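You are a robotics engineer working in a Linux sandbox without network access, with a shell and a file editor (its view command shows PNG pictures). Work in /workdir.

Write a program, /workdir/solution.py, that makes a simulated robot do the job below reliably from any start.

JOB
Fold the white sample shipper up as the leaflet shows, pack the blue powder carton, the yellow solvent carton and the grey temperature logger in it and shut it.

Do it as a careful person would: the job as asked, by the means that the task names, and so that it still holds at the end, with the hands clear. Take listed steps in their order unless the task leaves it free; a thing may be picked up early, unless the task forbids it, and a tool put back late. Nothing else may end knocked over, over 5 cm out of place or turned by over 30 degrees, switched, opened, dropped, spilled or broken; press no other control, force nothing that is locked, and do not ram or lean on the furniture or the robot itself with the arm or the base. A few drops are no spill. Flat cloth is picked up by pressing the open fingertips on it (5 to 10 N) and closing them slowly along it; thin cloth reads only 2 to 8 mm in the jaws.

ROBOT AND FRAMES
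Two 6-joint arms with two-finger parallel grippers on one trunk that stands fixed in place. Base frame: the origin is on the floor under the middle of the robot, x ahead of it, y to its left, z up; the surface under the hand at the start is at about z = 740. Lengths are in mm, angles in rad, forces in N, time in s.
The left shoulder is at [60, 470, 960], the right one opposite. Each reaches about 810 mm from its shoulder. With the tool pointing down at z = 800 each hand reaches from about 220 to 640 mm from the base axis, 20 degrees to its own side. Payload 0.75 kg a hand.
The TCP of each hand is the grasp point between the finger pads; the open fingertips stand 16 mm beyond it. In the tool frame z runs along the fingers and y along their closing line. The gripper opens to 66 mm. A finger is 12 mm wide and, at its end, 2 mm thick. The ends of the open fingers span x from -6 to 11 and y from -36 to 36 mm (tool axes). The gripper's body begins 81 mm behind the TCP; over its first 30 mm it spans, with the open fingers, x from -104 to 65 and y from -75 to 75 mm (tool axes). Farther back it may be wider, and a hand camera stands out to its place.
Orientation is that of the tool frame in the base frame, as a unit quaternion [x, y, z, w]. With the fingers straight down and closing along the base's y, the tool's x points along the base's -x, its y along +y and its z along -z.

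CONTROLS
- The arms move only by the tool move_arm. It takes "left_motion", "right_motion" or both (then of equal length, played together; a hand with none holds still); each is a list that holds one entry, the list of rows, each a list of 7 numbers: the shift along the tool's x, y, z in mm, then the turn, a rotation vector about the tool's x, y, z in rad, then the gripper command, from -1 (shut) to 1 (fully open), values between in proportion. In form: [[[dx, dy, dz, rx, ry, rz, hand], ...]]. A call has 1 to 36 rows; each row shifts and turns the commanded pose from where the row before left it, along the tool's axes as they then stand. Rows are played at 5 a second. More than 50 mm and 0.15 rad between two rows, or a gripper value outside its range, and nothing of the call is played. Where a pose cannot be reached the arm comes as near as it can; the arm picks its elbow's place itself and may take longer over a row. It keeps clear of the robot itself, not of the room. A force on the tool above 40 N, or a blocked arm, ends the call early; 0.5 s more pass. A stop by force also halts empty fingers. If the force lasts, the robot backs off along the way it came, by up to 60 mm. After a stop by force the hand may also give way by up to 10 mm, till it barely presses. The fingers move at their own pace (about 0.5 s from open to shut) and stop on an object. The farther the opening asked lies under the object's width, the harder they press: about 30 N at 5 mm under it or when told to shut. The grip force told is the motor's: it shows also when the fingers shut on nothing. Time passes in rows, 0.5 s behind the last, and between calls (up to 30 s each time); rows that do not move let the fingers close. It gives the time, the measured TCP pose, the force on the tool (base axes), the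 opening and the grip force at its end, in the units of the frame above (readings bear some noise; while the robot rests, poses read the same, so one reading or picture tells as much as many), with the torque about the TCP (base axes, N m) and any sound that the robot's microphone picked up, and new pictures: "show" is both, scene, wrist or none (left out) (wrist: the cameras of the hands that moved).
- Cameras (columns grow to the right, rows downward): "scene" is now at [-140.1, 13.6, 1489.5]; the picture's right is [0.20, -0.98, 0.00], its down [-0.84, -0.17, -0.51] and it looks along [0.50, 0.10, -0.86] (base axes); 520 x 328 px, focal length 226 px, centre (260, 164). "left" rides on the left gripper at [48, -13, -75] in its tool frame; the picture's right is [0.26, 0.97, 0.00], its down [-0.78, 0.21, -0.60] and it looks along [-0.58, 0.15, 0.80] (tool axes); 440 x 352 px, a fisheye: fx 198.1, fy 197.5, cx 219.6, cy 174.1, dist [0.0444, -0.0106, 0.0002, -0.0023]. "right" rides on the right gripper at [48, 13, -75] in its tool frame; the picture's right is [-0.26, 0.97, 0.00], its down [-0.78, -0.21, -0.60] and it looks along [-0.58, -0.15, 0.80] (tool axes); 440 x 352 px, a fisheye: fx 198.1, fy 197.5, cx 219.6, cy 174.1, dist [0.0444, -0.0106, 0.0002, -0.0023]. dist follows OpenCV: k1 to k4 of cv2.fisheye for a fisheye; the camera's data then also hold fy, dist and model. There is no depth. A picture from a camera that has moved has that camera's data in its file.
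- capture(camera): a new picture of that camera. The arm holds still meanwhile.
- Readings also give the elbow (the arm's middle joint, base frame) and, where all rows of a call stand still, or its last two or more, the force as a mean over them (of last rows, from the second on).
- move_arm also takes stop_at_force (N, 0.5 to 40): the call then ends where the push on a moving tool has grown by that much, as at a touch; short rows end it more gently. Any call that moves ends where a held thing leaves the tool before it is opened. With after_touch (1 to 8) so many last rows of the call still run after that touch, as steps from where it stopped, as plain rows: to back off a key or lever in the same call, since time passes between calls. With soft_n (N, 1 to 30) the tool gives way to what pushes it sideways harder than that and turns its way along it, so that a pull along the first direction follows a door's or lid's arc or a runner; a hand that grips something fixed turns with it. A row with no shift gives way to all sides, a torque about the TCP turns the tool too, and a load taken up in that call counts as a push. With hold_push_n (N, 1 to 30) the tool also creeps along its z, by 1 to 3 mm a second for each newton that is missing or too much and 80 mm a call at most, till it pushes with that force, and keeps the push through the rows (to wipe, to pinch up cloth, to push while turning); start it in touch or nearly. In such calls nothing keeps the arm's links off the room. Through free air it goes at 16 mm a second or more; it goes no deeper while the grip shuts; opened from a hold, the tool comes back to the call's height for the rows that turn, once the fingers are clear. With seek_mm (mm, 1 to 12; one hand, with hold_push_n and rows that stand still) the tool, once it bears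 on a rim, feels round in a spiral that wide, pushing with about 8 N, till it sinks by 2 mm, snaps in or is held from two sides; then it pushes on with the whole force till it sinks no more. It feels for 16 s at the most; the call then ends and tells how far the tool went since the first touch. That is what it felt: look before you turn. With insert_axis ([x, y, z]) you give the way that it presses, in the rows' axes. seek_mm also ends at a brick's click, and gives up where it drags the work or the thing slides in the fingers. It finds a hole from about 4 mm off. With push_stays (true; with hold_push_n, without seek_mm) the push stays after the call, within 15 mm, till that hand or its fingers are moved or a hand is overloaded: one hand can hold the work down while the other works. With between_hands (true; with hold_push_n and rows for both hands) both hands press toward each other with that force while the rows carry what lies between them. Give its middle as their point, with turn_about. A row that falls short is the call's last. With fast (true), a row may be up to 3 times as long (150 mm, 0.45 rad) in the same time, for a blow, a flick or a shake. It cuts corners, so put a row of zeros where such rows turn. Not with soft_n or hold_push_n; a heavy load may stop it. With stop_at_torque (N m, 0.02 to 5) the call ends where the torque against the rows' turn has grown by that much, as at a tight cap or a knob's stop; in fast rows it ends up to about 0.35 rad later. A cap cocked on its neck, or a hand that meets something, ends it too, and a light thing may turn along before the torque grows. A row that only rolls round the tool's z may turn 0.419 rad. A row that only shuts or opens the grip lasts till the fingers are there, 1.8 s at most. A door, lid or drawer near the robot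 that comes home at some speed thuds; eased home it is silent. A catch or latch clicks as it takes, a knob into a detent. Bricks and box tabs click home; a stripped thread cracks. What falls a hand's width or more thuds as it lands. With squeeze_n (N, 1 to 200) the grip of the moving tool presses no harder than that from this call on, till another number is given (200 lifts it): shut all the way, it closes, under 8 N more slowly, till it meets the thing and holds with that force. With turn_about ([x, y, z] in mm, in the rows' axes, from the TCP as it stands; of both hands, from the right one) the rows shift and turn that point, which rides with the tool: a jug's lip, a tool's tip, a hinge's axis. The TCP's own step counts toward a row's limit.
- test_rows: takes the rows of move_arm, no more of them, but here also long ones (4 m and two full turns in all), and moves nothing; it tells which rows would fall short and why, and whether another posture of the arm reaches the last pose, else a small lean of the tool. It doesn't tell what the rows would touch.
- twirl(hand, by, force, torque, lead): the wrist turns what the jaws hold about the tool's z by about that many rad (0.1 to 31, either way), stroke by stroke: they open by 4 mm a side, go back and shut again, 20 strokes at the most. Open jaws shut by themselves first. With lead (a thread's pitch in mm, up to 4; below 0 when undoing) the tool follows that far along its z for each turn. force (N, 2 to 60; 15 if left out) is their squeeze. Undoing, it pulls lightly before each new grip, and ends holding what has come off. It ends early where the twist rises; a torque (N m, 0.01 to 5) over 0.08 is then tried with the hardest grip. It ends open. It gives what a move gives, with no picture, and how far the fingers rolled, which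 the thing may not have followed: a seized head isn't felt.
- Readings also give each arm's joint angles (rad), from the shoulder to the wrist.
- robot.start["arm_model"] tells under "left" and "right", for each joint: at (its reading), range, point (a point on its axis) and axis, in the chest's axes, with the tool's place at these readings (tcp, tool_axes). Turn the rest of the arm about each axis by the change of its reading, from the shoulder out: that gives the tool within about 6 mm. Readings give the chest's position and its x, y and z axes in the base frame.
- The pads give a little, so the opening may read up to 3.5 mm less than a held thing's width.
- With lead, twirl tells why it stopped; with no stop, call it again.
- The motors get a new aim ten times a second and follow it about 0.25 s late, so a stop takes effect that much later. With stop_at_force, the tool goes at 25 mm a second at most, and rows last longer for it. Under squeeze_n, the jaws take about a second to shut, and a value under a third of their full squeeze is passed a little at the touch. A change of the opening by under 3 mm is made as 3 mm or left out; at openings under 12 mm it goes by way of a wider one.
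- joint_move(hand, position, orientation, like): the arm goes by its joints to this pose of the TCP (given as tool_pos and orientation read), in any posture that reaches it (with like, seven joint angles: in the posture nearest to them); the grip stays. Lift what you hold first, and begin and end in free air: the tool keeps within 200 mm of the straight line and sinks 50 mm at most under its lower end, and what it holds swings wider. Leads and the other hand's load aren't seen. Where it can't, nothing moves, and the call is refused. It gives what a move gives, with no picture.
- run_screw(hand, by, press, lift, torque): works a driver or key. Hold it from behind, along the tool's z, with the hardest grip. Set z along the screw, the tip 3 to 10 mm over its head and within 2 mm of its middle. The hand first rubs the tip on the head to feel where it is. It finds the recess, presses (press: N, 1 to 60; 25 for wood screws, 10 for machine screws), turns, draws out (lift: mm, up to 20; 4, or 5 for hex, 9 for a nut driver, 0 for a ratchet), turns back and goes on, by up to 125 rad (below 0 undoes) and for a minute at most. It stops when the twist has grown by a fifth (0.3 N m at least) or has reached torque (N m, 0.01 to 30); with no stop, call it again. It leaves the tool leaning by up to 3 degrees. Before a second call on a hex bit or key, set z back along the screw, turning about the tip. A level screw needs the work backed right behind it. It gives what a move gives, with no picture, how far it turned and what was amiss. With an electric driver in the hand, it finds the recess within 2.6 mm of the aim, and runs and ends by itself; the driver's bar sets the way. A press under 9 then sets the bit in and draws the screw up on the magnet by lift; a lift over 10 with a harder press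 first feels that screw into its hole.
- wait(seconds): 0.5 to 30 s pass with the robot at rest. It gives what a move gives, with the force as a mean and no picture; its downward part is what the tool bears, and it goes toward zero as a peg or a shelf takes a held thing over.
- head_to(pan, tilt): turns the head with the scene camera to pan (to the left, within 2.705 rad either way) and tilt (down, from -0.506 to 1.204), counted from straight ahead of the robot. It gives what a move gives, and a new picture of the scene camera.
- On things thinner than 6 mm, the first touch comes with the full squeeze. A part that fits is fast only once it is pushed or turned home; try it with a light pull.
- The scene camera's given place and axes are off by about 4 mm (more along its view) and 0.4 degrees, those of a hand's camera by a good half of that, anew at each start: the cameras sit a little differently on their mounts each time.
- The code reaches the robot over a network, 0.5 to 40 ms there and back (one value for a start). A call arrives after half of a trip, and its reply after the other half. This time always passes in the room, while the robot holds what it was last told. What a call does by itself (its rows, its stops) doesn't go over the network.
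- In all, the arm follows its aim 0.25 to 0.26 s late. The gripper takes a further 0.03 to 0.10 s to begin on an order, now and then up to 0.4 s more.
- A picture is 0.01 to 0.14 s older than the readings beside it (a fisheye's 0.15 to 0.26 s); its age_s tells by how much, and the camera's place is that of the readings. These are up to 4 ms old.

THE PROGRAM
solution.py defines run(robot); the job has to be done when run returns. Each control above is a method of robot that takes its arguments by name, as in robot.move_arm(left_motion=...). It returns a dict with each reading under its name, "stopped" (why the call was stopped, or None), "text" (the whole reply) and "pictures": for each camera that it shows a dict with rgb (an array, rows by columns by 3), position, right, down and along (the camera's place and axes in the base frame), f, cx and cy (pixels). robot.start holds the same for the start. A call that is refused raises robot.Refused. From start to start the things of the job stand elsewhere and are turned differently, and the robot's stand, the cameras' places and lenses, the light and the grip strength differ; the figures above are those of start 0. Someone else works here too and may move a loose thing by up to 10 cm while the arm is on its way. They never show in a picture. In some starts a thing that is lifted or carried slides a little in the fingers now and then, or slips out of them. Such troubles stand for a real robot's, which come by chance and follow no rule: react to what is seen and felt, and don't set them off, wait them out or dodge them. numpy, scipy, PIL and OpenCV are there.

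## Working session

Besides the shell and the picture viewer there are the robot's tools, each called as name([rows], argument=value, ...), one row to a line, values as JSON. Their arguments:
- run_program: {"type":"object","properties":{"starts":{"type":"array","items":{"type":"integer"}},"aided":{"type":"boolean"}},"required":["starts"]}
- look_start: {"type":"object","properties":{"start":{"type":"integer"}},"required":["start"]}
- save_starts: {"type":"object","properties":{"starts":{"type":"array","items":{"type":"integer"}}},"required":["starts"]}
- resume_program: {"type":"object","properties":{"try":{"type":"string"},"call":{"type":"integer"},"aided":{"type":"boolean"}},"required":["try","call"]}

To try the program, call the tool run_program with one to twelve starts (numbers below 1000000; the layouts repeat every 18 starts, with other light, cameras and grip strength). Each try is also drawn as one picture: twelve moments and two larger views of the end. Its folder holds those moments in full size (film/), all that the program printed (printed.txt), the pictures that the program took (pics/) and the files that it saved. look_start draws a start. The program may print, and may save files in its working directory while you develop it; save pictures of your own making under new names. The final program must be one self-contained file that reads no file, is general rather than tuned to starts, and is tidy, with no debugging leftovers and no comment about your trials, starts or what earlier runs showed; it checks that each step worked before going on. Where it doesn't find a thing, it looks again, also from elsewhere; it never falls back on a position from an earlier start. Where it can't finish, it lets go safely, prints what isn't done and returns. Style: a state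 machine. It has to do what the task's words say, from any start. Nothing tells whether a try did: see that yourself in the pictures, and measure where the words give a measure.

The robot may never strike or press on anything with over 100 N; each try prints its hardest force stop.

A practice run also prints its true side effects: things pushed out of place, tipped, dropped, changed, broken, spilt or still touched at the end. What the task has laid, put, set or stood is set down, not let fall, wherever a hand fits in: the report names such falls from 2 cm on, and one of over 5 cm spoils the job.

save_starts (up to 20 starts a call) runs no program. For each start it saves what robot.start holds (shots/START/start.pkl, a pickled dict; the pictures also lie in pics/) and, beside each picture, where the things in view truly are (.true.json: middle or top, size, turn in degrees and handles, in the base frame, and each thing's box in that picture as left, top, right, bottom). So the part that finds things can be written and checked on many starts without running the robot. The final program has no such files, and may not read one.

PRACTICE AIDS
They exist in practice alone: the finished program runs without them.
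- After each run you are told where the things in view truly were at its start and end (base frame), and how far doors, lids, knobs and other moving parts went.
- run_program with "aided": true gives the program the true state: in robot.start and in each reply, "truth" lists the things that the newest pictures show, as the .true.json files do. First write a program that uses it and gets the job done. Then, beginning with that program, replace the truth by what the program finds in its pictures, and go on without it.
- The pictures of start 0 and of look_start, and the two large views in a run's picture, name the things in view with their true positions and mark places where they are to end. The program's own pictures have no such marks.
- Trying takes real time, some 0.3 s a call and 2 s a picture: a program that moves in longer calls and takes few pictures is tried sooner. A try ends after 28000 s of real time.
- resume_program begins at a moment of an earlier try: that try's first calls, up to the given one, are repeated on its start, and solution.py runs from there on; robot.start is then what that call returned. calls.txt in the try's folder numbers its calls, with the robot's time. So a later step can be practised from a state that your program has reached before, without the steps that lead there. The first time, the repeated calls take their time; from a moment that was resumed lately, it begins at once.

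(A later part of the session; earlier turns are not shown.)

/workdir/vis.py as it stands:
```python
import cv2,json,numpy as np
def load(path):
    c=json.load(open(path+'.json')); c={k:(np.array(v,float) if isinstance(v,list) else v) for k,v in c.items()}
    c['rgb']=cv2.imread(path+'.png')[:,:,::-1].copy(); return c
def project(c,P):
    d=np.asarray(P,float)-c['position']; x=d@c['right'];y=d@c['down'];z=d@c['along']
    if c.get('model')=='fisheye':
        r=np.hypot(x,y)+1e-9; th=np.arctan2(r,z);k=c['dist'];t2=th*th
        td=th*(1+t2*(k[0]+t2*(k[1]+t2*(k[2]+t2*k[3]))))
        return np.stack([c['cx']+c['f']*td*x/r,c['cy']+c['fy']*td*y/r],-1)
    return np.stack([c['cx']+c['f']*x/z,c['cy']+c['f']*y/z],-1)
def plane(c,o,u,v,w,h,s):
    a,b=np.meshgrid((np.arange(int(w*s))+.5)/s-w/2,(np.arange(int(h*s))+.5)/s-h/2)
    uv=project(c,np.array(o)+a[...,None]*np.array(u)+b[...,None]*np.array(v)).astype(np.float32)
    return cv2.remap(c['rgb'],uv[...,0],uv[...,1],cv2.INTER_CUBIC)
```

run_program(starts=[2], aided=true)

```text
start 2: the program ran to its end; ended at 86 s after 37 calls; force stops 0; side effects: none; picture: runs/003_start2/film.png
truly, at the start (base frame, mm): white sample shipper middle [431.0, 125.0, 741.0], turned -23.0 degrees; blue powder carton middle [351.0, -355.0, 755.0], turned -36.0 degrees; white sample shipper inside top [432.0, 127.0, 743.0], turned -23.0 degrees; yellow solvent carton middle [403.0, -133.0, 755.0], turned 165.0 degrees; grey temperature logger middle [309.0, -78.0, 749.0], turned -129.0 degrees; white sample shipper left front ear middle [300.0, 91.0, 741.0], turned to -0.0 degrees (shut 90.0, open 0.0); white sample shipper left side middle [332.0, 167.0, 741.0], turned to 0.0 degrees (shut 90.0,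 open 0.0); white sample shipper front wall middle [400.0, 51.0, 741.0], turned to -0.0 degrees (shut 90.0, open 0.0); white sample shipper wall top middle [390.0, 28.0, 741.0], turned to -0.0 degrees (shut 90.0, open 0.0); white sample shipper inner wall middle [381.0, 5.0, 741.0], turned to 0.0 degrees (shut 90.0, open 0.0); white sample shipper left back ear middle [363.0, 241.0, 741.0], turned to 0.0 degrees (shut 90.0, open 0.0); white sample shipper back wall middle [463.0, 200.0, 741.0], turned to -0.0 degrees (shut 90.0, open 0.0); white sample shipper right front ear middle [499.0, 7.0, 741.0], turned to -0.0 degrees (shut 90.0, open 0.0); white sample shipper right side middle [531.0, 83.0, 741.0], turned to 0.0 degrees (shut 90.0, open 0.0); white sample shipper left lid wing middle [403.0, 310.0, 741.0], turned to 0.0 degrees (shut 90.0, open 0.0); white sample shipper lid middle [492.0, 269.0, 741.0], turned to -0.0 degrees (shut 90.0, open 0.0)
truly, at the end (base frame, mm): white sample shipper middle [431.0, 125.0, 741.0], turned -23.0 degrees; blue powder carton middle [351.0, -355.0, 755.0], turned -36.0 degrees; white sample shipper inside top [432.0, 127.0, 743.0], turned -23.0 degrees; yellow solvent carton middle [403.0, -133.0, 755.0], turned 165.0 degrees; grey temperature logger middle [309.0, -78.0, 749.0], turned -129.0 degrees; white sample shipper left side middle [332.0, 167.0, 741.0], turned to 0.0 degrees (shut 90.0, open 0.0); white sample shipper left front ear middle [300.0, 91.0, 741.0], turned to -0.0 degrees (shut 90.0, open 0.0); white sample shipper left back ear middle [363.0, 241.0, 741.0], turned to 0.0 degrees (shut 90.0, open 0.0); white sample shipper inner wall middle [381.0, 5.0, 741.0], turned to 0.0 degrees (shut 90.0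, open 0.0); white sample shipper left lid wing middle [403.0, 310.0, 741.0], turned to 0.0 degrees (shut 90.0, open 0.0); white sample shipper wall top middle [390.0, 28.0, 741.0], turned to -0.0 degrees (shut 90.0, open 0.0); white sample shipper front wall middle [400.0, 51.0, 741.0], turned to -0.0 degrees (shut 90.0, open 0.0); white sample shipper right front ear middle [499.0, 7.0, 741.0], turned to -0.0 degrees (shut 90.0, open 0.0)
truly, parts that move: white sample shipper left front ear turns from 90 (shut) to 0 (open) degrees: -0 at the start, -0 to -0 on the way, -0 at the end; white sample shipper left side turns from 90 (shut) to 0 (open) degrees: 0 at the start, 0 to 0 on the way, 0 at the end; white sample shipper front wall turns from 90 (shut) to 0 (open) degrees: -0 at the start, -0 to -0 on the way, -0 at the end; white sample shipper wall top turns from 90 (shut) to 0 (open) degrees: -0 at the start, -0 to -0 on the way, -0 at the end; white sample shipper inner wall turns from 90 (shut) to 0 (open) degrees: 0 at the start, 0 to 0 on the way, 0 at the end; white sample shipper left back ear turns from 90 (shut) to 0 (open) degrees: 0 at the start, 0 to 0 on the way, 0 at the end; white sample shipper back wall turns from 90 (shut) to 0 (open) degrees: -0 at the start, -0 to -0 on the way, -0 at the end; white sample shipper right front ear turns from 90 (shut) to 0 (open) degrees: -0 at the start, -0 to -0 on the way, -0 at the end
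1.9  3.4] rot err [-0.1 -0.2 -0.4] None 52.5 [-7.6, -11.3, 2.8]
right want [366.9  53.9 817. ] err [ 3.  -1.5  1.7] rot err [-0.2 -0.4 -0.3] None 54.1 [-8.3, -14.2, 1.4]
right want [384.3  11.9 890.9] err [  0.6   0.5 -15.1] rot err [-1.1  0.3  0.2] None 57.0 [7.1, 13.4, -2.5]
right want [413.8  33.8 883.9] err [-0.2 -1.   1. ] rot err [-0.3  0.1 -0. ] None 58.6 [-9.3, -11.3, 1.1]
right want [417.4  62.1 844.2] err [ 0.2 -1.3  2.5] rot err [-0.3 -0.  -0.2] None 60.9 [-10.1, -11.7, 0.4]
right want [374.1  23.5 892.9] err [ -0.7  -2.9 -21.3] rot err [-1.9  0.9  0.1] None 63.3 [1.9, 2.3, -5.8]
right want [361.9  20.6 818.1] err [  0.5  -2.2 -13.6] rot err [-1.4  0.8 -0.1] None 65.4 [8.3, 11.9, -4.4]
right want [445.9   3.9 888.8] err [-1.   0.5  2.1] rot err [-0.1 -0.1  0. ] None 67.3 [-12.9, -14.3, -1.8]
right want [448.9  49.3 838.8] err [-0.3  0.2  1.9] rot err [-0.4 -0.3  0.1] None 69.7 [-17.5, -18.3, -1.1]
right want [407.   19.1 900.5] err [ -1.5   0.5 -17.2] rot err [-1.6  1.   0.1] None 71.4 [10.6, 15.6, -1.6]
right want [421.1  62.1 894.3] err [ 0.2 -0.5  1.5] rot err [-0.6 -0.3  0.3] None 74.4 [-12.5, -14.2, -1.0]
right want [373.7  41.9 875.3] err [ -0.4  -2.4 -18.1] rot err [-1.8  0.9 -0.2] None 77.3 [10.1, 16.5, -1.9]
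right want [413.1   8.6 858.3] err [ -2.8  -1.  -16.9] rot err [-1.6  0.9 -0.3] None 78.9 [9.4, 13.2, -2.7]
right want [412.4  -4.6 880.5] err [ -0.9   0.3 -15.2] rot err [-1.1  1.   0.3] None 81.8 [9.4, 10.6, -4.8]
right want [421.5   8.7 863. ] err [ 1.1 -0.8  2.4] rot err [-0.1 -0.4 -0.2] None 83.8 [-11.1, -12.6, -0.8]
right want [ 300. -300. 1000.] err [ 1.3  5.1 -1.8] rot err [ 0.3 -0.1  0.3] None 86.3 [6.9, 5.3, 0.7]
time_s: 86.3
left_tool_pos: [118.7, 223.0, 1038.3]
left_orientation: [-0.383, 0.922, 0.032, -0.036]
left_contact_force: [1.7, -2.7, 0.3]
left_wrist_torque: [-0.05, 0.04, -0.01]
left_width: 32.9
left_finger_force: 0.0
left_joint angles: [1.276, -0.307, 0.0, 1.969, 0.079, 1.538, 2.058]
left_elbow: [50.1, 503.0, 1264.0]
right_tool_pos: [301.3, -294.9, 998.2]
right_orientation: [-0.003, 1.0, 0.003, 0.001]
right_contact_force: [6.9, 5.3, 0.7]
right_wrist_torque: [0.24, -0.26, 0.02]
right_width: 65.9
right_finger_force: 0.0
right_joint angles: [0.625, -0.178, 0.0, 1.977, 0.003, 1.339, 0.618]
right_elbow: [64.1, -467.0, 1265.9]
right joints allow a turn about the tool's z of: [2.443, -3.665]
chest position: [0.1, -0.0, 959.9]
chest axes: [[1.0, 0.0, 0.0], [0.0, 1.0, 0.0], [0.0, 0.0, 1.0]]
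head pan, tilt: [-0.379, 0.972]
```

```bash
cd /workdir; head -30 runs/003_start2/printed.txt | cut -c1-400; ls runs/003_start2; ls runs/003_start2/pics | head -8
```

```text
[{'name': 'white sample shipper', 'centre': [431.0, 125.0, 741.0], 'size': [173.0, 118.0, 3.0], 'yaw': -23.0, 'tilt': 0, 'foot_top_z': [740.0, 743.0]}, {'name': 'blue powder carton', 'centre': [351.0, -355.0, 755.0], 'size': [58.0, 32.0, 31.0], 'yaw': -36.0, 'tilt': 0, 'foot_top_z': [740.0, 771.0]},
every row is in reach
left hand would fall short: row 1 (row 1: the arm is stretched; short by 465.0 mm and 0.0 rad; no clear posture reaches the last pose from here)
right want [ 300. -300. 1000.] err [ 1.8  2.9 -0.8] rot err [-0.3  0.6 -0.1] None 1.4 [7.9, 5.9, 2.8]
left want [437.4 113.6 805.1] err [-2.5 -0.3  2.6] rot err [-0.3  0.  -0.1] None 3.8 [-10.8, 6.8, 2.2]
left want [448.5 162.9 894.5] err [ -0.3   0.6 -12.6] rot err [0.3 1.2 0.1] None 6.1 [11.2, -8.9, -2.9]
left want [365.  196.3 818.6] err [ 3.4 -3.1  7. ] rot err [-1.  -0.7  0.3] None 9.6 [2.0, -1.8, 2.8]
left want [364.4  87.4 868.1] err [1.1 0.8 4.5] rot err [-0.  -0.3  0. ] None 11.4 [-9.7, 11.2, -0.6]
left want [480.7 241.6 869.6] err [-1.7 -1.8  2.4] rot err [-0.6 -0.  -0.1] None 13.5 [-10.2, 5.2, -0.5]
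left want [447.6 159.6 832. ] err [0.3 0.7 5.7] rot err [-0.4 -0.1 -0.3] None 16.9 [-8.1, 4.6, 1.5]
left want [403.9 167.9 833.2] err [-1.8  1.4 -9.8] rot err [0.6 1.4 0.3] None 20.2 [9.6, -8.6, -2.7]
left want [388.3 177.2 809.4] err [-1.2 -0.3  4.6] rot err [-0.7 -0.4  0.2] None 22.2 [-10.8, 8.8, 1.7]
left want [466.2  75.5 834.6] err [-0.8  1.5  4.3] rot err [-0.2 -0.2 -0.3] None 25.7 [-3.3, 3.0, 2.4]
left want [367.2 137.8 820.9] err [-2.5 -0.6 -8.8] rot err [ 0.5  1.1 -0.1] None 28.9 [9.5, -7.5, -4.5]
left want [441.6 100.9 895.2] err [-1.6  0.4  3.5] rot err [-0.4  0.   0.1] None 31.4 [-9.5, 8.9, -1.0]
left want [413.8 236.8 851. ] err [-0.8 -1.8 -9.3] rot err [-0.   1.  -0.4] None 34.1 [10.2, -6.0, -4.9]
left want [474.9 147.8 876.8] err [-0.7 -0.4  2.3] rot err [-0.2  0.3  0.4] None 36.3 [-13.0, 10.4, -0.3]
left want [449.1 193.  894.2] err [ -1.4  -1.1 -11.7] rot err [ 0.5  1.4 -0.4] None 38.2 [14.1, -6.6, -2.3]
left want [477.2  67.6 887.4] err [-11.2  49.    2.4] rot err [ 4.3  5.3 45.4] None 40.9 [-4.1, 3.1, 1.3]
left want [467.8 213.  849. ] err [-114.8   -0.6   11.4] rot err [ 4.4  5.5 44.9] None 45.1 [8.6, -4.6, -4.3]
left want [ 300.  400. 1000.] err [-180.  -176.1   32.9] rot err [ 4.6  4.5 45.6] None 47.2 [1.6, -0.5, -6.9]
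right want [385.   32.7 850.8] err [ 1.1 -2.4  3. ] rot err [-0.5 -0.  -0.3] None 50.8 [-7.9, -9.1, 2.9]
right want [363.6  45.3 812.4] err [ 3.5 -1.9  3.4] rot err [-0.1 -0.2 -0.4] None 52.5 [-7.6, -11.3, 2.8]
right want [366.9  53.9 817. ] err [ 3.  -1.5  1.7] rot err [-0.2 -0.4 -0.3] None 54.1 [-8.3, -14.2, 1.4]
right want [384.3  11.9 890.9] err [  0.6   0.5 -15.1] rot err [-1.1  0.3  0.2] None 57.0 [7.1, 13.4, -2.5]
right want [413.8  33.8 883.9] err [-0.2 -1.   1. ] rot err [-0.3  0.1 -0. ] None 58.6 [-9.3, -11.3, 1.1]
right want [417.4  62.1 844.2] err [ 0.2 -1.3  2.5] rot err [-0.3 -0.  -0.2] None 60.9 [-10.1, -11.7, 0.4]
right want [374.1  23.5 892.9] err [ -0.7  -2.9 -21.3] rot err [-1.9  0.9  0.1] None 63.3 [1.9, 2.3, -5.8]
right want [361.9  20.6 818.1] err [  0.5  -2.2 -13.6] rot err [-1.4  0.8 -0.1] None 65.4 [8.3, 11.9, -4.4]
right want [445.9   3.9 888.8] err [-1.   0.5  2.1] rot err [-0.1 -0.1  0. ] None 67.3 [-12.9, -14.3, -1.8]
calls.txt
film
film.png
log.pkl
pics
printed.txt
solution.py
000_left.json
000_left.png
000_right.json
000_right.png
000_scene.json
000_scene.png
004_left.json
004_left.png
```

```bash
cd /workdir; mkdir -p src; cat > src/kin.py <<'E'
import numpy as np
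from scipy.spatial.transform import Rotation as Rot
SIGN={'left':-1.0,'right':1.0}
LO=np.array([-3.054,-1.815,0.035,-3.054,-1.832,-3.054]); HI=np.array([3.054,1.221,3.106,3.054,2.199,3.054])
def rx(a):
    c,s=np.cos(a),np.sin(a); return np.array([[1,0,0],[0,c,-s],[0,s,c]])
def ry(a):
    c,s=np.cos(a),np.sin(a); return np.array([[c,0,s],[0,1,0],[-s,0,c]])
def rz(a):
    c,s=np.cos(a),np.sin(a); return np.array([[c,-s,0],[s,c,0],[0,0,1]])
def chain(h,q):
    s=SIGN[h]; o=np.array([60,-470*s,960.])
    R1=rz(s*q[0]); R2=R1@ry(q[1]); e=o+R2@[60,0,300]
    R3=R2@ry(q[2]); w=e+R3[:,2]*300
    R4=R3@rz(s*q[3]); R5=R4@ry(q[4]); R6=R5@rz(s*q[5])
    p=w+R6[:,2]*199.7
    axes=np.array([[0,0,s],R1[:,1],R1[:,1],s*R3[:,2],R4[:,1],s*R5[:,2]])
    return p,R6,axes,np.array([o,o,e,w,w,w])
def fk(h,q): return chain(h,q)[:2]
def jac(h,q):
    p,R,a,o=chain(h,q); return np.vstack([np.cross(a,p-o).T,a.T])
def ik(h,p,R):
    s=SIGN[h]; w=p-R[:,2]*199.7-[60,-470*s,960.]
    a1=np.arctan2(w[1],w[0]); r=np.hypot(w[0],w[1]); d=np.hypot(r,w[2]); L=np.hypot(60,300); off=np.arctan2(60,300)
    c=(d*d-L*L-9e4)/(600*L)
    if abs(c)>1: return None
    b=np.arccos(c)
    q2=np.arctan2(r,w[2])-np.arctan2(300*np.sin(b),L+300*c)-off; q3=b+off
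    M=(rz(a1)@ry(q2+q3)).T@R
    return np.array([s*a1,q2,q3,s*np.arctan2(M[1,2],M[0,2]),np.arccos(np.clip(M[2,2],-1,1)),s*np.arctan2(M[2,1],-M[2,0])])
def joints(r,h): return np.delete(np.array(r[h+'_joint angles'],float),2)
E
python3 -c "
import sys;sys.path.insert(0,'src')
from kin import *
import pickle
np.set_printoptions(precision=2,suppress=True,linewidth=200)
st,LOG=pickle.load(open('runs/003_start2/log.pkl','rb'))
prev={h:joints(st,h) for h in SIGN}
for h,p,R,r in LOG:
    q=joints(r,h); P,Q=fk(h,q); qc=ik(h,p,R)
    F=np.r_[r[h+'_contact_force'],np.array(r[h+'_wrist_torque'])*1000]
    tau=jac(h,q).T@F/1000
    print(h[0],(P-r[h+'_tool_pos']).round(1),'dir',np.sign(qc-prev[h]).astype(int),'err',np.degrees(q-qc),'tau',tau); prev[h]=qc
"
```

```text
r [ 0.   0.2 -0. ] dir [-1 -1  1  0 -1 -1] err [ 0.21  1.11 -0.97  0.11  0.56  0.21] tau [ 0.05 -0.17 -3.16 -0.01 -1.68  0.01]
l [ 0.8 -0.  -0.3] dir [-1  1  1  1 -1 -1] err [ 0.04 -0.5   0.6   0.41 -0.13 -0.39] tau [ 1.37  0.8   3.66 -0.6   2.46 -0.08]
l [-0.2 -0.5  0.2] dir [ 1 -1  1 -1 -1  1] err [-0.23  1.38  0.06  0.69 -0.56 -0.31] tau [ 0.02  0.12 -3.84 -0.23 -2.91  0.04]
l [ 0.2 -0.1 -0.2] dir [-1  1  1  1 -1 -1] err [-0.12 -0.65 -0.56  0.29  0.13 -0.07] tau [ 0.03 -1.59 -1.71 -0.04 -0.55 -0.03]
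l [ 0.4 -0.3 -0.6] dir [ 1  1 -1  1  1  1] err [-0.09 -0.31 -0.28 -0.22  0.39  0.11] tau [ 0.32  1.35  4.47 -0.29  2.7  -0.07]
l [ 0.1  0.2 -0.4] dir [-1  1 -1 -1  1 -1] err [ 0.09 -0.37  0.27  0.39 -0.03 -0.19] tau [ 0.09  1.07  3.41 -0.08  2.07  0.05]
l [ 0.3 -0.2 -0.6] dir [ 1  1 -1  1 -1  1] err [-0.17 -0.57  0.04  0.19  0.3  -0.43] tau [ 0.8   0.53  2.6  -0.15  2.02 -0.03]
l [-0.2 -0.3 -0.2] dir [ 1 -1  1 -1 -1 -1] err [-0.13  1.46 -0.36  0.55  0.39 -0.18] tau [ 0.03 -0.28 -3.85  0.13 -2.26  0.03]
l [ 0.1 -0.3 -0.5] dir [-1  1 -1  1  1 -1] err [ 0.02 -0.91  0.72  0.31 -0.46 -0.17] tau [ 0.21  1.03  4.32 -0.04  2.52  0.04]
l [ 0.5  0.2 -0.3] dir [-1  1 -1  1 -1  1] err [-0.16 -0.58  0.28  0.07  0.36 -0.41] tau [ 0.23 -0.61  0.8  -0.11  0.99 -0.07]
l [0.6 0.2 0. ] dir [-1 -1  1  1 -1 -1] err [ 0.08  1.42 -0.47  0.19  0.31 -0.06] tau [-0.78  0.43 -3.32  0.45 -1.91  0.02]
l [ 0.4 -0.3  0. ] dir [ 1  1 -1 -1  1  1] err [ 0.   -0.55  0.26  0.28  0.06 -0.04] tau [ 0.11  1.11  4.07 -0.05  2.3   0.01]
l [ 0.4  0.  -0.2] dir [-1 -1  1  1  1  1] err [ 0.02  1.65 -0.52  0.6  -0.04 -0.81] tau [-0.27  0.39 -3.41  0.15 -2.64 -0.08]
l [ 0.1 -0.4  0.5] dir [ 1  1 -1 -1  1 -1] err [ 0.   -0.27 -0.04  0.28  0.19  0.42] tau [-0.21  1.27  4.6  -0.38  3.06  0.06]
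l [ 0.2 -0.3 -0.1] dir [-1 -1  1  1 -1  1] err [ 0.15  1.89 -0.72  0.06  0.51 -0.16] tau [-1.16  0.05 -3.99  0.31 -2.85 -0.09]Traceback (most recent call last):
  File "<string>", line 12, in <module>
    print(h[0],(P-r[h+'_tool_pos']).round(1),'dir',np.sign(qc-prev[h]).astype(int),'err',np.degrees(q-qc),'tau',tau); prev[h]=qc
                                                           ~~^~~~~~~~
TypeError: unsupported operand type(s) for -: 'NoneType' and 'float'
```

```bash
cd /workdir; cat > flatfit.py <<'E'
import sys;sys.path.insert(0,'src')
from kin import *
from vis import *
from scipy.ndimage import map_coordinates
HALF=[(0,-149.5),(31,-149.5),(32,-152),(63,-152),(64,-149.5),(82,-149.5),(83,-102),(86.5,-102),(86.5,-109.6),(119,-109.6),(128.7,-90),(128.7,-55.6),(129.7,-55.6),(129.7,55.7),(128.7,55.7),(128.7,85),(119,104.4),(86.5,104.4),(82,104.4),(82,107),(92,109),(102,120),(113.5,143),(113.5,186),(82,199),(82,210),(77,210.2),(63,244.5),(0,244.5)]
def outline(half): return np.array(half+[(-x,y) for x,y in half[-2:0:-1]],float)
def samples(poly,step=5):
    P=[];N=[];I=[]
    for i,(a,b) in enumerate(zip(poly,np.roll(poly,-1,0))):
        L=np.linalg.norm(b-a)
        if L<7: continue
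        n=max(1,int((L-4)/step)); t=(2+(np.arange(n)+.5)/n*(L-4))/L
        d=(b-a)/L
        P+=list(a+t[:,None]*(b-a));N+=[(d[1],-d[0])]*n;I+=[i]*n
    return np.array(P),np.array(N),np.array(I)
def campose(c): return np.array(c['position'],float),Rot.from_matrix(np.stack([c['right'],c['down'],c['along']],1)).as_matrix()
def setpose(c,p,R):
    c=dict(c);c['position']=p;c['right'],c['down'],c['along']=R.T;return c
def measure(c,P,N,rng):
    img=c['rgb'].astype(np.float32)
    uv=project(c,P); T=np.cross([0,0,1.],N); t=project(c,P+T*.5)-uv; t/=np.linalg.norm(t,axis=1)[:,None]
    n=np.stack([t[:,1],-t[:,0]],1); n*=np.sign(((project(c,P+N*.5)-uv)*n).sum(1))[:,None]
    s=np.arange(-rng-3,rng+3.01,.5); g=uv[:,None]+s[None,:,None]*n[:,None]
    pr=cv2.remap(img,g[...,0].astype(np.float32),g[...,1].astype(np.float32),cv2.INTER_LINEAR)
    r=pr[...,0]; teal=(pr[...,1]+pr[...,2])/2-r; 
    gr=r[:,4:-8]-r[:,8:-4]
    ok=(teal[:,12:]>0.18*pr[:,12:,1])&(pr[:,12:,1]>45)&(r[:,:-12]>120)&(teal[:,:-12]<.2*r[:,:-12])
    sc=gr*ok; k=sc.argmax(1); ii=np.arange(len(k)); good=(sc[ii,k]>25)&(k>0)&(k<sc.shape[1]-1)
    k=np.clip(k,1,sc.shape[1]-2); a,b,cc=gr[ii,k-1],gr[ii,k],gr[ii,k+1]
    off=s[6:-6][k]+.5*np.clip(.5*(a-cc)/(a-2*b+cc-1e-6),-1,1)
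    return uv+off[:,None]*n,n,good
def fitcam(c,o,yaw,half=HALF):
    P2,N2,I=samples(outline(half)); Rb=rz(yaw)
    N=np.c_[N2,0*N2[:,0]]@Rb.T
    p,R=campose(c)
    for rng in (25,16,10,5,3,2,2):
        c=setpose(c,p,R)
        P=np.c_[P2,0*P2[:,0]]@Rb.T+[o[0],o[1],740]
        P[:,2]+=np.where(((p-P)*N).sum(1)>0,0,2.7)
        m,n,good=measure(c,P,N,rng)
        if good.sum()<20: return None
        for it in range(4):
            f=lambda x:((project(setpose(c,p+x[:3],Rot.from_rotvec(x[3:]/200).as_matrix()@R),P[good])-m[good])*n[good]).sum(1)
            r=f(np.zeros(6));J=np.stack([(f(e*.01)-r)/.01 for e in np.eye(6)],1)
            w=1/(1+(r/(rng*.25))**2)
            x=-np.linalg.solve(J.T@(J*w[:,None])+np.eye(6)*1e-3,J.T@(r*w))
            p=p+x[:3];R=Rot.from_rotvec(x[3:]/200).as_matrix()@R
    c=setpose(c,p,R)
    return c,np.sqrt(np.average(r*r,weights=w)),good.sum(),np.linalg.inv(J.T@(J*w[:,None]))
if __name__=='__main__':
    import pickle
    np.set_printoptions(precision=1,suppress=True,linewidth=200)
    st,LOG=pickle.load(open('runs/003_start2/log.pkl','rb'))
    o=np.array([431,125,742.7]);yaw=np.radians(-23);Rb=rz(yaw)
    acc=0;wt=0
    for h,_,_,r in LOG:
        if h not in r.get('pictures',{}): continue
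        c=r['pictures'][h]; res=fitcam(c,o,yaw)
        if res is None: print(h,'fail');continue
        c2,rms,n,C=res; p0,R0=campose(c);p1,R1=campose(c2); D=R1@R0.T
        tcp=np.array(r[h+'_tool_pos']); true=p1+D@(tcp-p0)
        print(h[0],tcp,'dTCP',true-tcp,'drot',np.degrees(Rot.from_matrix(D).as_rotvec()),round(rms,2),n,np.sqrt(np.diag(C))[:3]*.3)
        if rms<.6:
            im=plane(c2,o+Rb@[0,47,0],-Rb[:,1],-Rb[:,0],420,280,4).astype(float)
            w=cv2.erode((im.max(2)>95).astype(np.uint8),np.ones((15,15)))*1.0
            a,b=np.meshgrid(np.arange(1680)/4-210,np.arange(1120)/4-140)
            d=np.linalg.norm(o+Rb@[0,47,0]-a[...,None]*Rb[:,1]-b[...,None]*Rb[:,0]-p1,axis=2)
            w*=((p1[2]-742)/d**3*1e4)**3
            acc=acc+im*w[...,None];wt=wt+w
    im=(acc/(wt[...,None]+1e-12)).astype(np.uint8); cv2.imwrite('tmp/mosaic.png',im[:,:,::-1])
    for x,y in outline(HALF): cv2.circle(im,(int((210-(y-47))*4),int((140-x)*4)),2,(255,0,0),-1)
    cv2.imwrite('tmp/a.png',im[:,:,::-1])
E
python3 flatfit.py
```

```text
l [434.9 113.3 807.7] dTCP [ 1.9  4.9 -1.7] drot [-1.4  2.6  2.1] 0.39 113 [0.3 0.3 0.1]
l [448.2 163.5 881.9] dTCP [ 0.4  3.1 -4. ] drot [-0.2  1.2  2.6] 0.32 88 [0.5 0.5 0.2]
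l [368.4 193.2 825.6] dTCP [-1.   1.5 -4.4] drot [-0.   1.2  3.4] 0.28 125 [0.2 0.2 0.2]
l [365.5  88.2 872.6] dTCP [ 0.3  7.4 -4.2] drot [-1.1  1.6  2.3] 0.39 124 [0.3 0.3 0.2]
l [479.  239.8 872. ] dTCP [-2.6 -0.2 -2. ] drot [-0.6  1.1  2.4] 0.29 134 [0.4 0.3 0.2]
l [447.9 160.3 837.7] dTCP [ 0.8 -0.3 -1.4] drot [0.4 2.4 2.5] 0.36 108 [0.4 0.3 0.1]
l [402.1 169.3 823.4] dTCP [-0.6  1.7 -4.5] drot [-0.4  1.3  2.9] 0.33 113 [0.2 0.2 0.2]
l [387.1 176.9 814. ] dTCP [-2.   0.9 -3.5] drot [0.  1.2 3.2] 0.32 91 [0.4 0.4 0.4]
l [465.4  77.  838.9] dTCP [2.9 9.1 0.2] drot [-1.7  2.8  1.9] 0.2 49 [1.  1.  0.4]
l [364.7 137.2 812.1] dTCP [4.3 3.4 0.5] drot [-0.5  3.   1.7] 0.27 79 [0.7 0.5 0.4]
l [440.  101.3 898.7] dTCP [ 3.9  0.  -6.3] drot [0.1 2.1 3. ] 0.33 102 [0.6 0.5 0.2]
l [413.  235.  841.7] dTCP [ 0.  -0.3 -1.2] drot [-0.2  2.4  2.8] 0.24 86 [0.8 0.4 0.4]
l [474.2 147.4 879.1] dTCP [ 8.1 -0.8 -4.9] drot [0.4 4.1 3. ] 0.41 111 [0.5 0.4 0.1]
l [447.7 191.9 882.5] dTCP [ 1.2 -0.9 -1.7] drot [-0.2  2.6  2.3] 0.38 143 [0.6 0.4 0.1]
l [466.  116.6 889.8] dTCP [-1.   3.2 -5.1] drot [0.7 2.5 1.4] 0.35 114 [0.6 0.4 0.1]
l [353.  212.4 860.4] dTCP [-1.7  3.6 -7.8] drot [-1.5  1.4  2. ] 0.28 100 [0.3 0.4 0.2]
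r [386.1  30.3 853.8] dTCP [ 1.  -5.6 -1. ] drot [-1.3  2.3 -0.3] 0.32 161 [0.2 0.1 0.1]
r [367.1  43.4 815.8] dTCP [ 2.6 -6.3  1.5] drot [-1.1  2.7  0.3] 0.31 111 [0.3 0.2 0.1]
r [369.9  52.4 818.7] dTCP [ 4.2 -7.6  2.5] drot [-1.9  1.9 -0.6] 0.36 143 [0.3 0.1 0.1]
r [384.9  12.4 875.8] dTCP [ 0.7 -7.   1.9] drot [-1.8  1.5 -1.2] 0.33 120 [0.6 0.2 0.2]
r [413.6  32.8 884.9] dTCP [ 0.5 -6.9  0.6] drot [-1.5  1.9 -0.4] 0.33 144 [0.4 0.3 0.2]
r [417.6  60.8 846.7] dTCP [ 4.3 -6.2  1.2] drot [-1.7  2.6 -0.2] 0.36 126 [0.3 0.2 0.1]
r [373.4  20.6 871.6] dTCP [ 3.  -7.9  3.9] drot [-1.6  2.1 -0.7] 0.35 134 [0.4 0.3 0.2]
r [362.4  18.4 804.5] dTCP [ 0.2 -7.1 -0.3] drot [-1.3  1.9 -0.5] 0.33 136 [0.2 0.1 0.1]
r [444.9   4.4 890.9] dTCP [ 2.4 -7.4  1.6] drot [-1.5  2.1 -0.8] 0.32 147 [0.4 0.3 0.2]
r [448.6  49.5 840.7] dTCP [ 2.6 -7.   2.3] drot [-1.7  1.9 -0.5] 0.36 133 [0.4 0.2 0.3]
r [405.5  19.6 883.3] dTCP [ 2.8 -6.9  1.9] drot [-1.8  1.6 -0.9] 0.33 161 [0.4 0.2 0.2]
r [421.3  61.6 895.8] dTCP [-1.6 -3.7  2.2] drot [-2.1  1.8  0. ] 0.37 136 [0.4 0.4 0.2]
r [373.3  39.5 857.2] dTCP [ 4.9 -7.6  3.9] drot [-2.  2. -1.] 0.36 112 [0.6 0.4 0.2]
r [410.3   7.6 841.4] dTCP [ 3.  -7.   0.9] drot [-1.7  2.  -0.7] 0.36 119 [0.3 0.2 0.2]
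r [411.5  -4.3 865.3] dTCP [-3.2 -3.9  2.1] drot [-0.8  2.3  0.6] 0.36 143 [0.3 0.2 0.2]
r [422.6   7.9 865.4] dTCP [-1.5 -4.3  3.4] drot [-1.7  2.3  0.1] 0.36 144 [0.4 0.3 0.3]
```

View /workdir/tmp/a.png

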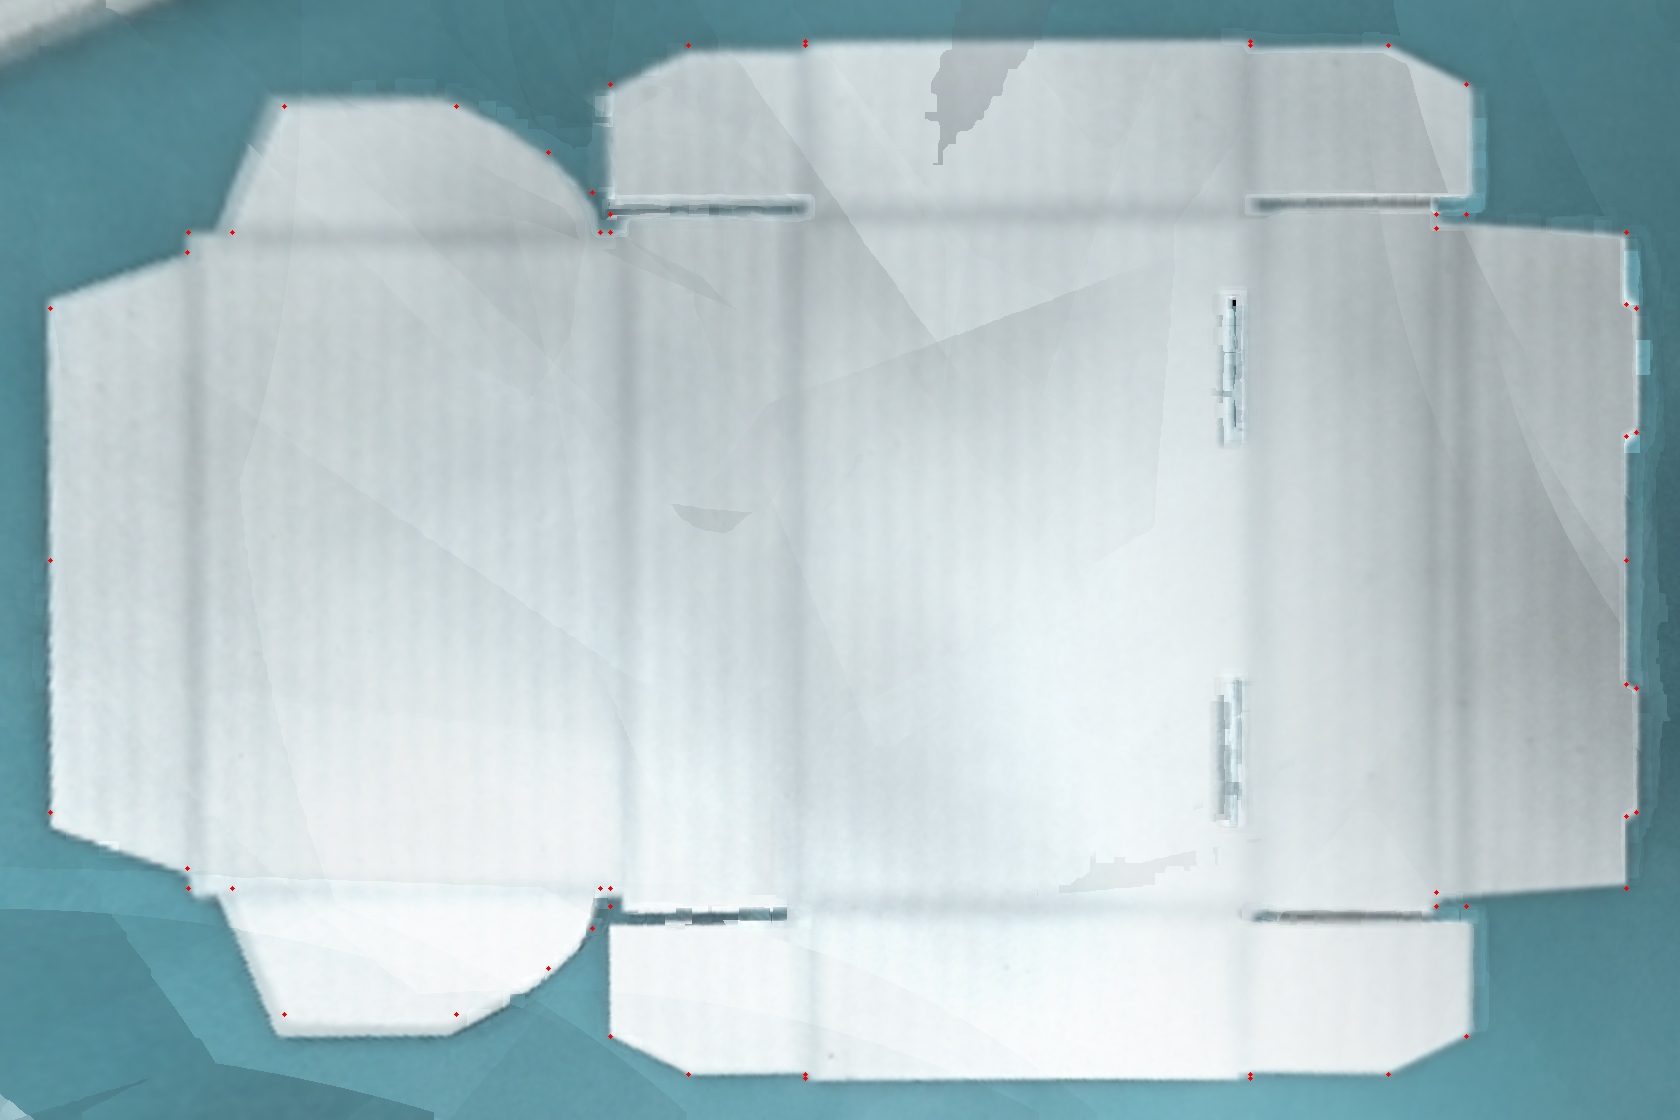

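```bash
cd /workdir; cat > refine.py <<'E'
from flatfit import *
import pickle
np.set_printoptions(precision=1,suppress=True,linewidth=200)
H=[(0,-149.5),(31,-149.5),(32,-152),(63,-152),(64,-149.5),(81.5,-149.5),(84.7,-102),(87.5,-102),(90,-110),(119,-110),(128.7,-90),(128.7,-55.6),(129.7,-55.6),(129.7,55.7),(128.7,55.7),(128.7,85),(119,104.4),(89.5,104.4),(83,104.4),(83,107),(92,109),(100,115),(108,126),(117.3,142),(117.3,189),(83,202.7),(83,210),(78,210.2),(66,244.5),(0,244.5)]
st,LOG=pickle.load(open('runs/003_start2/log.pkl','rb'))
o=np.array([431,125,742.7]);yaw=np.radians(-23);Rb=rz(yaw)
cams=[r['pictures'][h] for h,_,_,r in LOG if h in r.get('pictures',{})]
H=np.array(H,float)
for it in range(4):
    half=[tuple(x) for x in H]; poly=outline(half)
    P2,N2,I=samples(poly,2); n=len(H); Ih=np.where(I<n-1,I,2*n-3-I)
    A=[];b=[]
    for k,c in enumerate(cams):
        cams[k]=c=fitcam(c,o,yaw,half)[0]
        N=np.c_[N2,0*N2[:,0]]@Rb.T; P=np.c_[P2,0*P2[:,0]]@Rb.T+[o[0],o[1],740]
        out=((c['position']-P)*N).sum(1)>0
        P[:,2]+=np.where(out,0,2.7)
        m,nn,g=measure(c,P,N,3); uv=project(c,P)
        sc=((project(c,P+N)-uv)*nn).sum(1); sz=((project(c,P+[0,0,1])-uv)*nn).sum(1); r=((m-uv)*nn).sum(1)
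        for j in np.where(g)[0]:
            e=Ih[j]; pt=np.array([abs(P2[j,0]),P2[j,1]]); t=np.linalg.norm(pt-H[e])/np.linalg.norm(H[e+1]-H[e]); nh=N2[j]*[np.sign(P2[j,0]),1]
            row=np.zeros(2*n+2); row[2*e:2*e+2]=(1-t)*nh*sc[j]; row[2*e+2:2*e+4]=t*nh*sc[j]; row[-2]=1; row[-1]=0 if out[j] else sz[j]
            A.append(row);b.append(r[j])
    A=np.array(A);b=np.array(b);w=np.ones(len(b))
    for _ in range(5):
        x=np.linalg.solve(A.T@(A*w[:,None])+np.eye(2*n+2)*.5,A.T@(b*w)); w=1/(1+((A@x-b)/.4)**2)
    H+=x[:-2].reshape(-1,2); H[[0,-1],0]=0
    print('bias px',round(x[-2],2),'thick',round(2.7+x[-1],2),'rms',np.sqrt(np.average((A@x-b)**2,weights=w)).round(2))
print([tuple(map(float,p)) for p in H.round(1)])
acc=0;wt=0
for c in cams:
    p1=c['position']
    im=plane(c,o+Rb@[0,47,0],-Rb[:,1],-Rb[:,0],420,280,4).astype(float)
    dark=((im.max(2)<95)&(im[...,1]-im[...,0]<14)).astype(np.uint8); dark=cv2.morphologyEx(dark,cv2.MORPH_OPEN,np.ones((21,21)))
    w=1.0-cv2.dilate(dark,np.ones((41,41)))
    a,b=np.meshgrid(np.arange(1680)/4-210,np.arange(1120)/4-140)
    d=np.linalg.norm(o+Rb@[0,47,0]-a[...,None]*Rb[:,1]-b[...,None]*Rb[:,0]-p1,axis=2)
    w*=((p1[2]-742)/d)**30
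    acc=acc+im*w[...,None];wt=wt+w
im=(acc/(wt[...,None]+1e-30)).astype(np.uint8); cv2.imwrite('tmp/mosaic.png',im[:,:,::-1])
for x,y in outline([tuple(x) for x in H]): cv2.circle(im,(int((210-(y-47))*4),int((140-x)*4)),2,(255,0,0),-1)
cv2.imwrite('tmp/a.png',im[560:,:,::-1])
E
python3 refine.py
```

```text
bias px -0.17 thick 3.01 rms 0.21
bias px -0.13 thick 2.92 rms 0.19
bias px -0.12 thick 2.9 rms 0.18
bias px -0.12 thick 2.89 rms 0.18
[(0.0, -149.8), (31.0, -149.9), (32.0, -152.9), (63.0, -152.9), (64.0, -149.9), (81.4, -149.9), (84.5, -102.0), (91.0, -101.0), (91.7, -111.1), (118.5, -111.0), (128.2, -91.7), (127.9, -55.6), (129.9, -55.6), (130.0, 55.7), (128.0, 55.7), (128.2, 85.4), (118.2, 105.7), (89.5, 105.5), (83.0, 104.4), (82.7, 108.2), (91.4, 110.7), (98.1, 116.1), (106.6, 126.7), (117.5, 146.5), (117.5, 189.7), (83.2, 203.2), (83.0, 210.0), (77.7, 210.1), (65.9, 244.9), (0.0, 244.9)]
```

View /workdir/tmp/a.png

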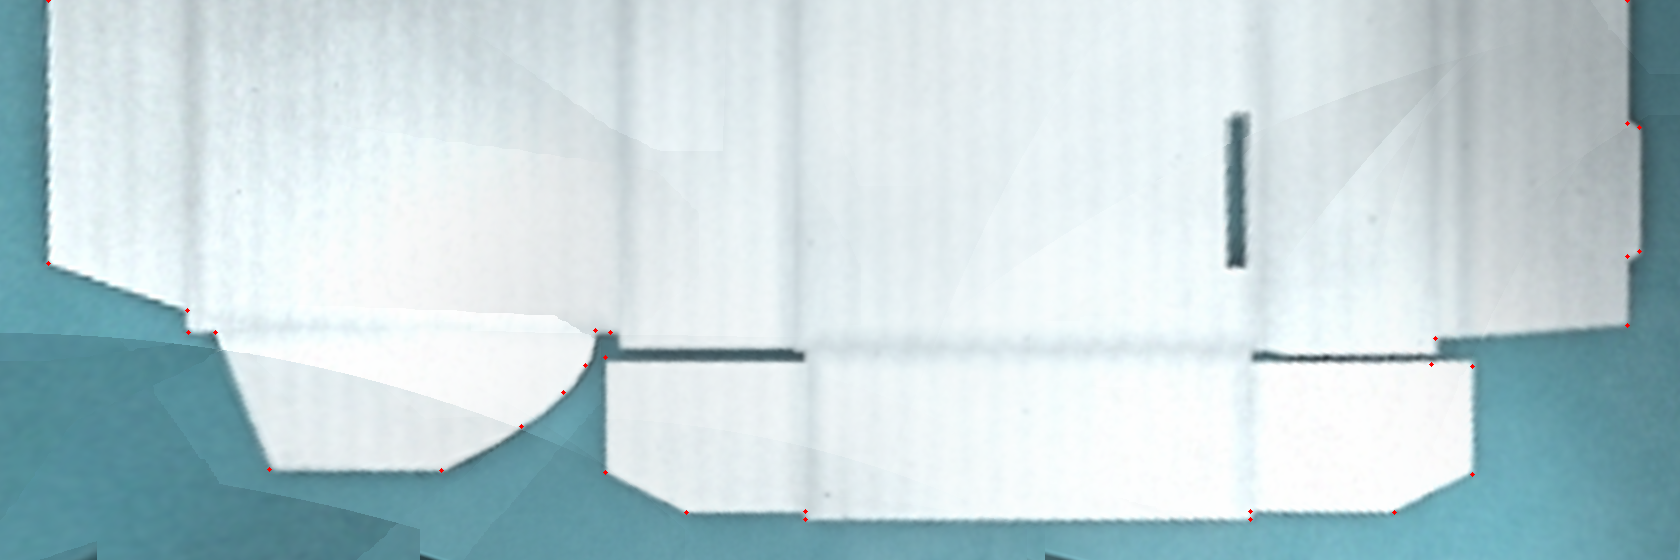

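```bash
cd /workdir; python3 - <<'E'
import re
s=open('flatfit.py').read()
s=re.sub(r'HALF=\[.*\]\n','HALF=[(0,-149.9),(31,-149.9),(32,-152.9),(63,-152.9),(64,-149.9),(81.4,-149.9),(84.5,-102),(88.3,-102),(90,-102),(90,-111),(118.5,-111),(128.1,-91.7),(128.1,-55.6),(130,-55.6),(130,55.7),(128.1,55.7),(128.1,85.4),(118.2,105.6),(90,105.6),(87,102.2),(83,102.2),(83,108.2),(91.4,110.7),(98.1,116.1),(106.6,126.7),(117.5,146.5),(117.5,189.7),(83,203.2),(83,210.1),(77.7,210.1),(65.9,244.9),(0,244.9)]\n',s,1)
s=s.replace('0,2.7)','0,2.9)')
open('flatfit.py','w').write(s)
E
cat > calfit.py <<'E'
from flatfit import *
import pickle
from scipy.optimize import least_squares
np.set_printoptions(precision=2,suppress=True,linewidth=200)
st,LOG=pickle.load(open(sys.argv[1]+'/log.pkl','rb'))
t=st['truth'][0];o=np.array(t['centre']);yaw=np.radians(t['yaw'])
D={'left':[],'right':[]};prev={h:joints(st,h) for h in D}
for h,_,_,r in LOG:
    q=joints(r,h);d=np.sign(q-prev[h]);prev[h]=q
    if h not in r.get('pictures',{}): continue
    c=r['pictures'][h]; c2=fitcam(c,o,yaw)[0]; c2,rms,n,C=fitcam(c2,o,yaw)
    P=np.array(r[h+'_tool_pos']);p0,R0=campose(c);p1,R1=campose(c2);dR=R1@R0.T
    D[h].append((q,d,p1+dR@(P-p0)-P,Rot.from_matrix(dR).as_rotvec(),rms))
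def grav(h,q):
    p,R,a,oo=chain(h,q); pts=[(1,(oo[1]+oo[2])/2,.8),(2,(oo[2]+oo[3])/2,.7),(5,oo[3]+R[:,2]*80,.8)]
    return np.array([sum(m*np.cross(c-oo[j],[0,0,-9.81])@a[j] for k,c,m in pts if k>=j) for j in range(6)])/1000
for h in D:
  print(h,np.array([x[4] for x in D[h]]))
  for mode in ('off','off+cam','off+cam+play','off+cam+play+sag'):
    A=[];b=[]
    for q,d,dp,dr,_ in D[h]:
        J=jac(h,q);J[3:]*=100;p,R=fk(h,q);cols=[J*np.pi/180]
        if 'cam' in mode: cols.append(np.block([[R*2,0*R],[0*R,R*.3*1.745]]))
        if 'play' in mode: cols.append(J*d*np.pi/180)
        if 'sag' in mode: cols.append(J*grav(h,q)*np.pi/180*.3)
        A.append(np.hstack(cols));b.append(np.r_[dp,dr*100])
    A=np.vstack(A);b=np.concatenate(b);x=np.linalg.solve(A.T@A+np.eye(A.shape[1])*.5,A.T@b);r=(A@x-b).reshape(-1,6)
    print(mode,'rms',np.sqrt((r**2).mean(0))/[1,1,1,1.745,1.745,1.745]);print(x.reshape(-1,6))
E
python3 calfit.py runs/003_start2
```

```text
left [0.2  0.18 0.21 0.3  0.2  0.18 0.25 0.22 0.15 0.26 0.19 0.14 0.22 0.22 0.19 0.18]
off rms [1.28 1.09 0.81 0.24 0.25 0.09]
[[-0.69  0.71 -0.57  1.29  1.04  1.45]]
off+cam rms [0.86 0.98 0.62 0.25 0.22 0.08]
[[-0.76  0.25 -0.29  1.33  1.15  1.29]
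 [-0.65 -0.18  1.36 -0.47  0.24 -0.39]]
off+cam+play rms [0.8  0.99 0.59 0.25 0.22 0.08]
[[-0.76  0.29 -0.35  1.31  1.21  1.3 ]
 [-0.63 -0.19  1.35 -0.4   0.17 -0.39]
 [ 0.02 -0.02  0.03  0.02 -0.02  0.01]]
off+cam+play+sag rms [0.77 0.99 0.59 0.25 0.22 0.08]
[[-0.76  0.25  0.02  1.33  1.22  1.28]
 [-0.64 -0.13  1.26 -0.48  0.1  -0.38]
 [ 0.02 -0.03  0.    0.01 -0.03  0.01]
 [ 0.    0.04 -0.45 -0.56 -0.22  0.  ]]
right [0.16 0.16 0.2  0.14 0.15 0.19 0.14 0.21 0.14 0.18 0.17 0.16 0.14 0.16 0.15 0.17]
off rms [1.14 0.82 0.61 0.2  0.39 0.23]
[[-0.68 -0.36 -0.24  0.27  2.6   0.33]]
off+cam rms [0.66 0.71 0.38 0.31 0.23 0.13]
[[-0.48  0.01 -0.54 -0.03  2.16  0.66]
 [ 0.83 -0.28 -1.2  -1.8   0.97  0.2 ]]
off+cam+play rms [0.61 0.64 0.35 0.32 0.23 0.14]
[[-0.46  0.13 -0.67 -0.03  2.21  0.66]
 [ 0.92 -0.34 -1.51 -1.73  0.97  0.2 ]
 [-0.    0.03  0.05  0.06 -0.06  0.01]]
off+cam+play+sag rms [0.5  0.5  0.41 0.32 0.21 0.13]
[[-0.46 -0.07  0.42  0.01  2.28  0.65]
 [ 0.94 -0.44 -1.48 -1.54  0.86  0.19]
 [-0.01  0.03  0.04  0.05 -0.04  0.  ]
 [ 0.    0.1  -1.16 -0.09  0.56  0.  ]]<stdin>:3: DeprecationWarning: 'count' is passed as positional argument
```

```bash
cd /workdir
python3 -c "
import pickle,cv2,numpy as np
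st,LOG=pickle.load(open('runs/003_start2/log.pkl','rb'))
G={}
for h,_,_,r in LOG:
    if h in r.get('pictures',{}): G.setdefault((h,round(r[h+'_width']/33)),[]).append((r['pictures'][h]['rgb'],r[h+'_width']))
print({k:[x[1] for x in v] for k,v in G.items()})
rows=[]
for h in ('left',):
    row=[]
    for w in (2,1,0):
        im=np.max([x[0] for x in G[h,w]],0); im=(255*(im/255.)**.6).astype(np.uint8)
        row.append(cv2.resize(im[90:],None,fx=2,fy=2,interpolation=cv2.INTER_CUBIC))
row.append(row[0]*0)
im=np.max([x[0] for x in G['right',0]],0); im=(255*(im/255.)**.6).astype(np.uint8); row[3]=cv2.resize(im[90:],None,fx=2,fy=2,interpolation=cv2.INTER_CUBIC)
cv2.imwrite('tmp/a.png',np.vstack([np.hstack(row[:2]),np.hstack(row[2:])])[:,:,::-1])
"
```

```text
{('left', 0): [0.0, 0.0, 0.0, 0.0], ('left', 2): [65.5, 65.5, 65.5, 65.5, 65.9, 65.9, 65.9], ('left', 1): [32.6, 32.6, 32.9, 32.9, 32.9], ('right', 2): [65.9, 65.9, 65.9, 65.9, 65.9, 65.9, 65.9], ('right', 0): [0.0, 0.0, 0.0, 0.0], ('right', 1): [32.9, 32.9, 32.9, 32.9, 32.9]}
```

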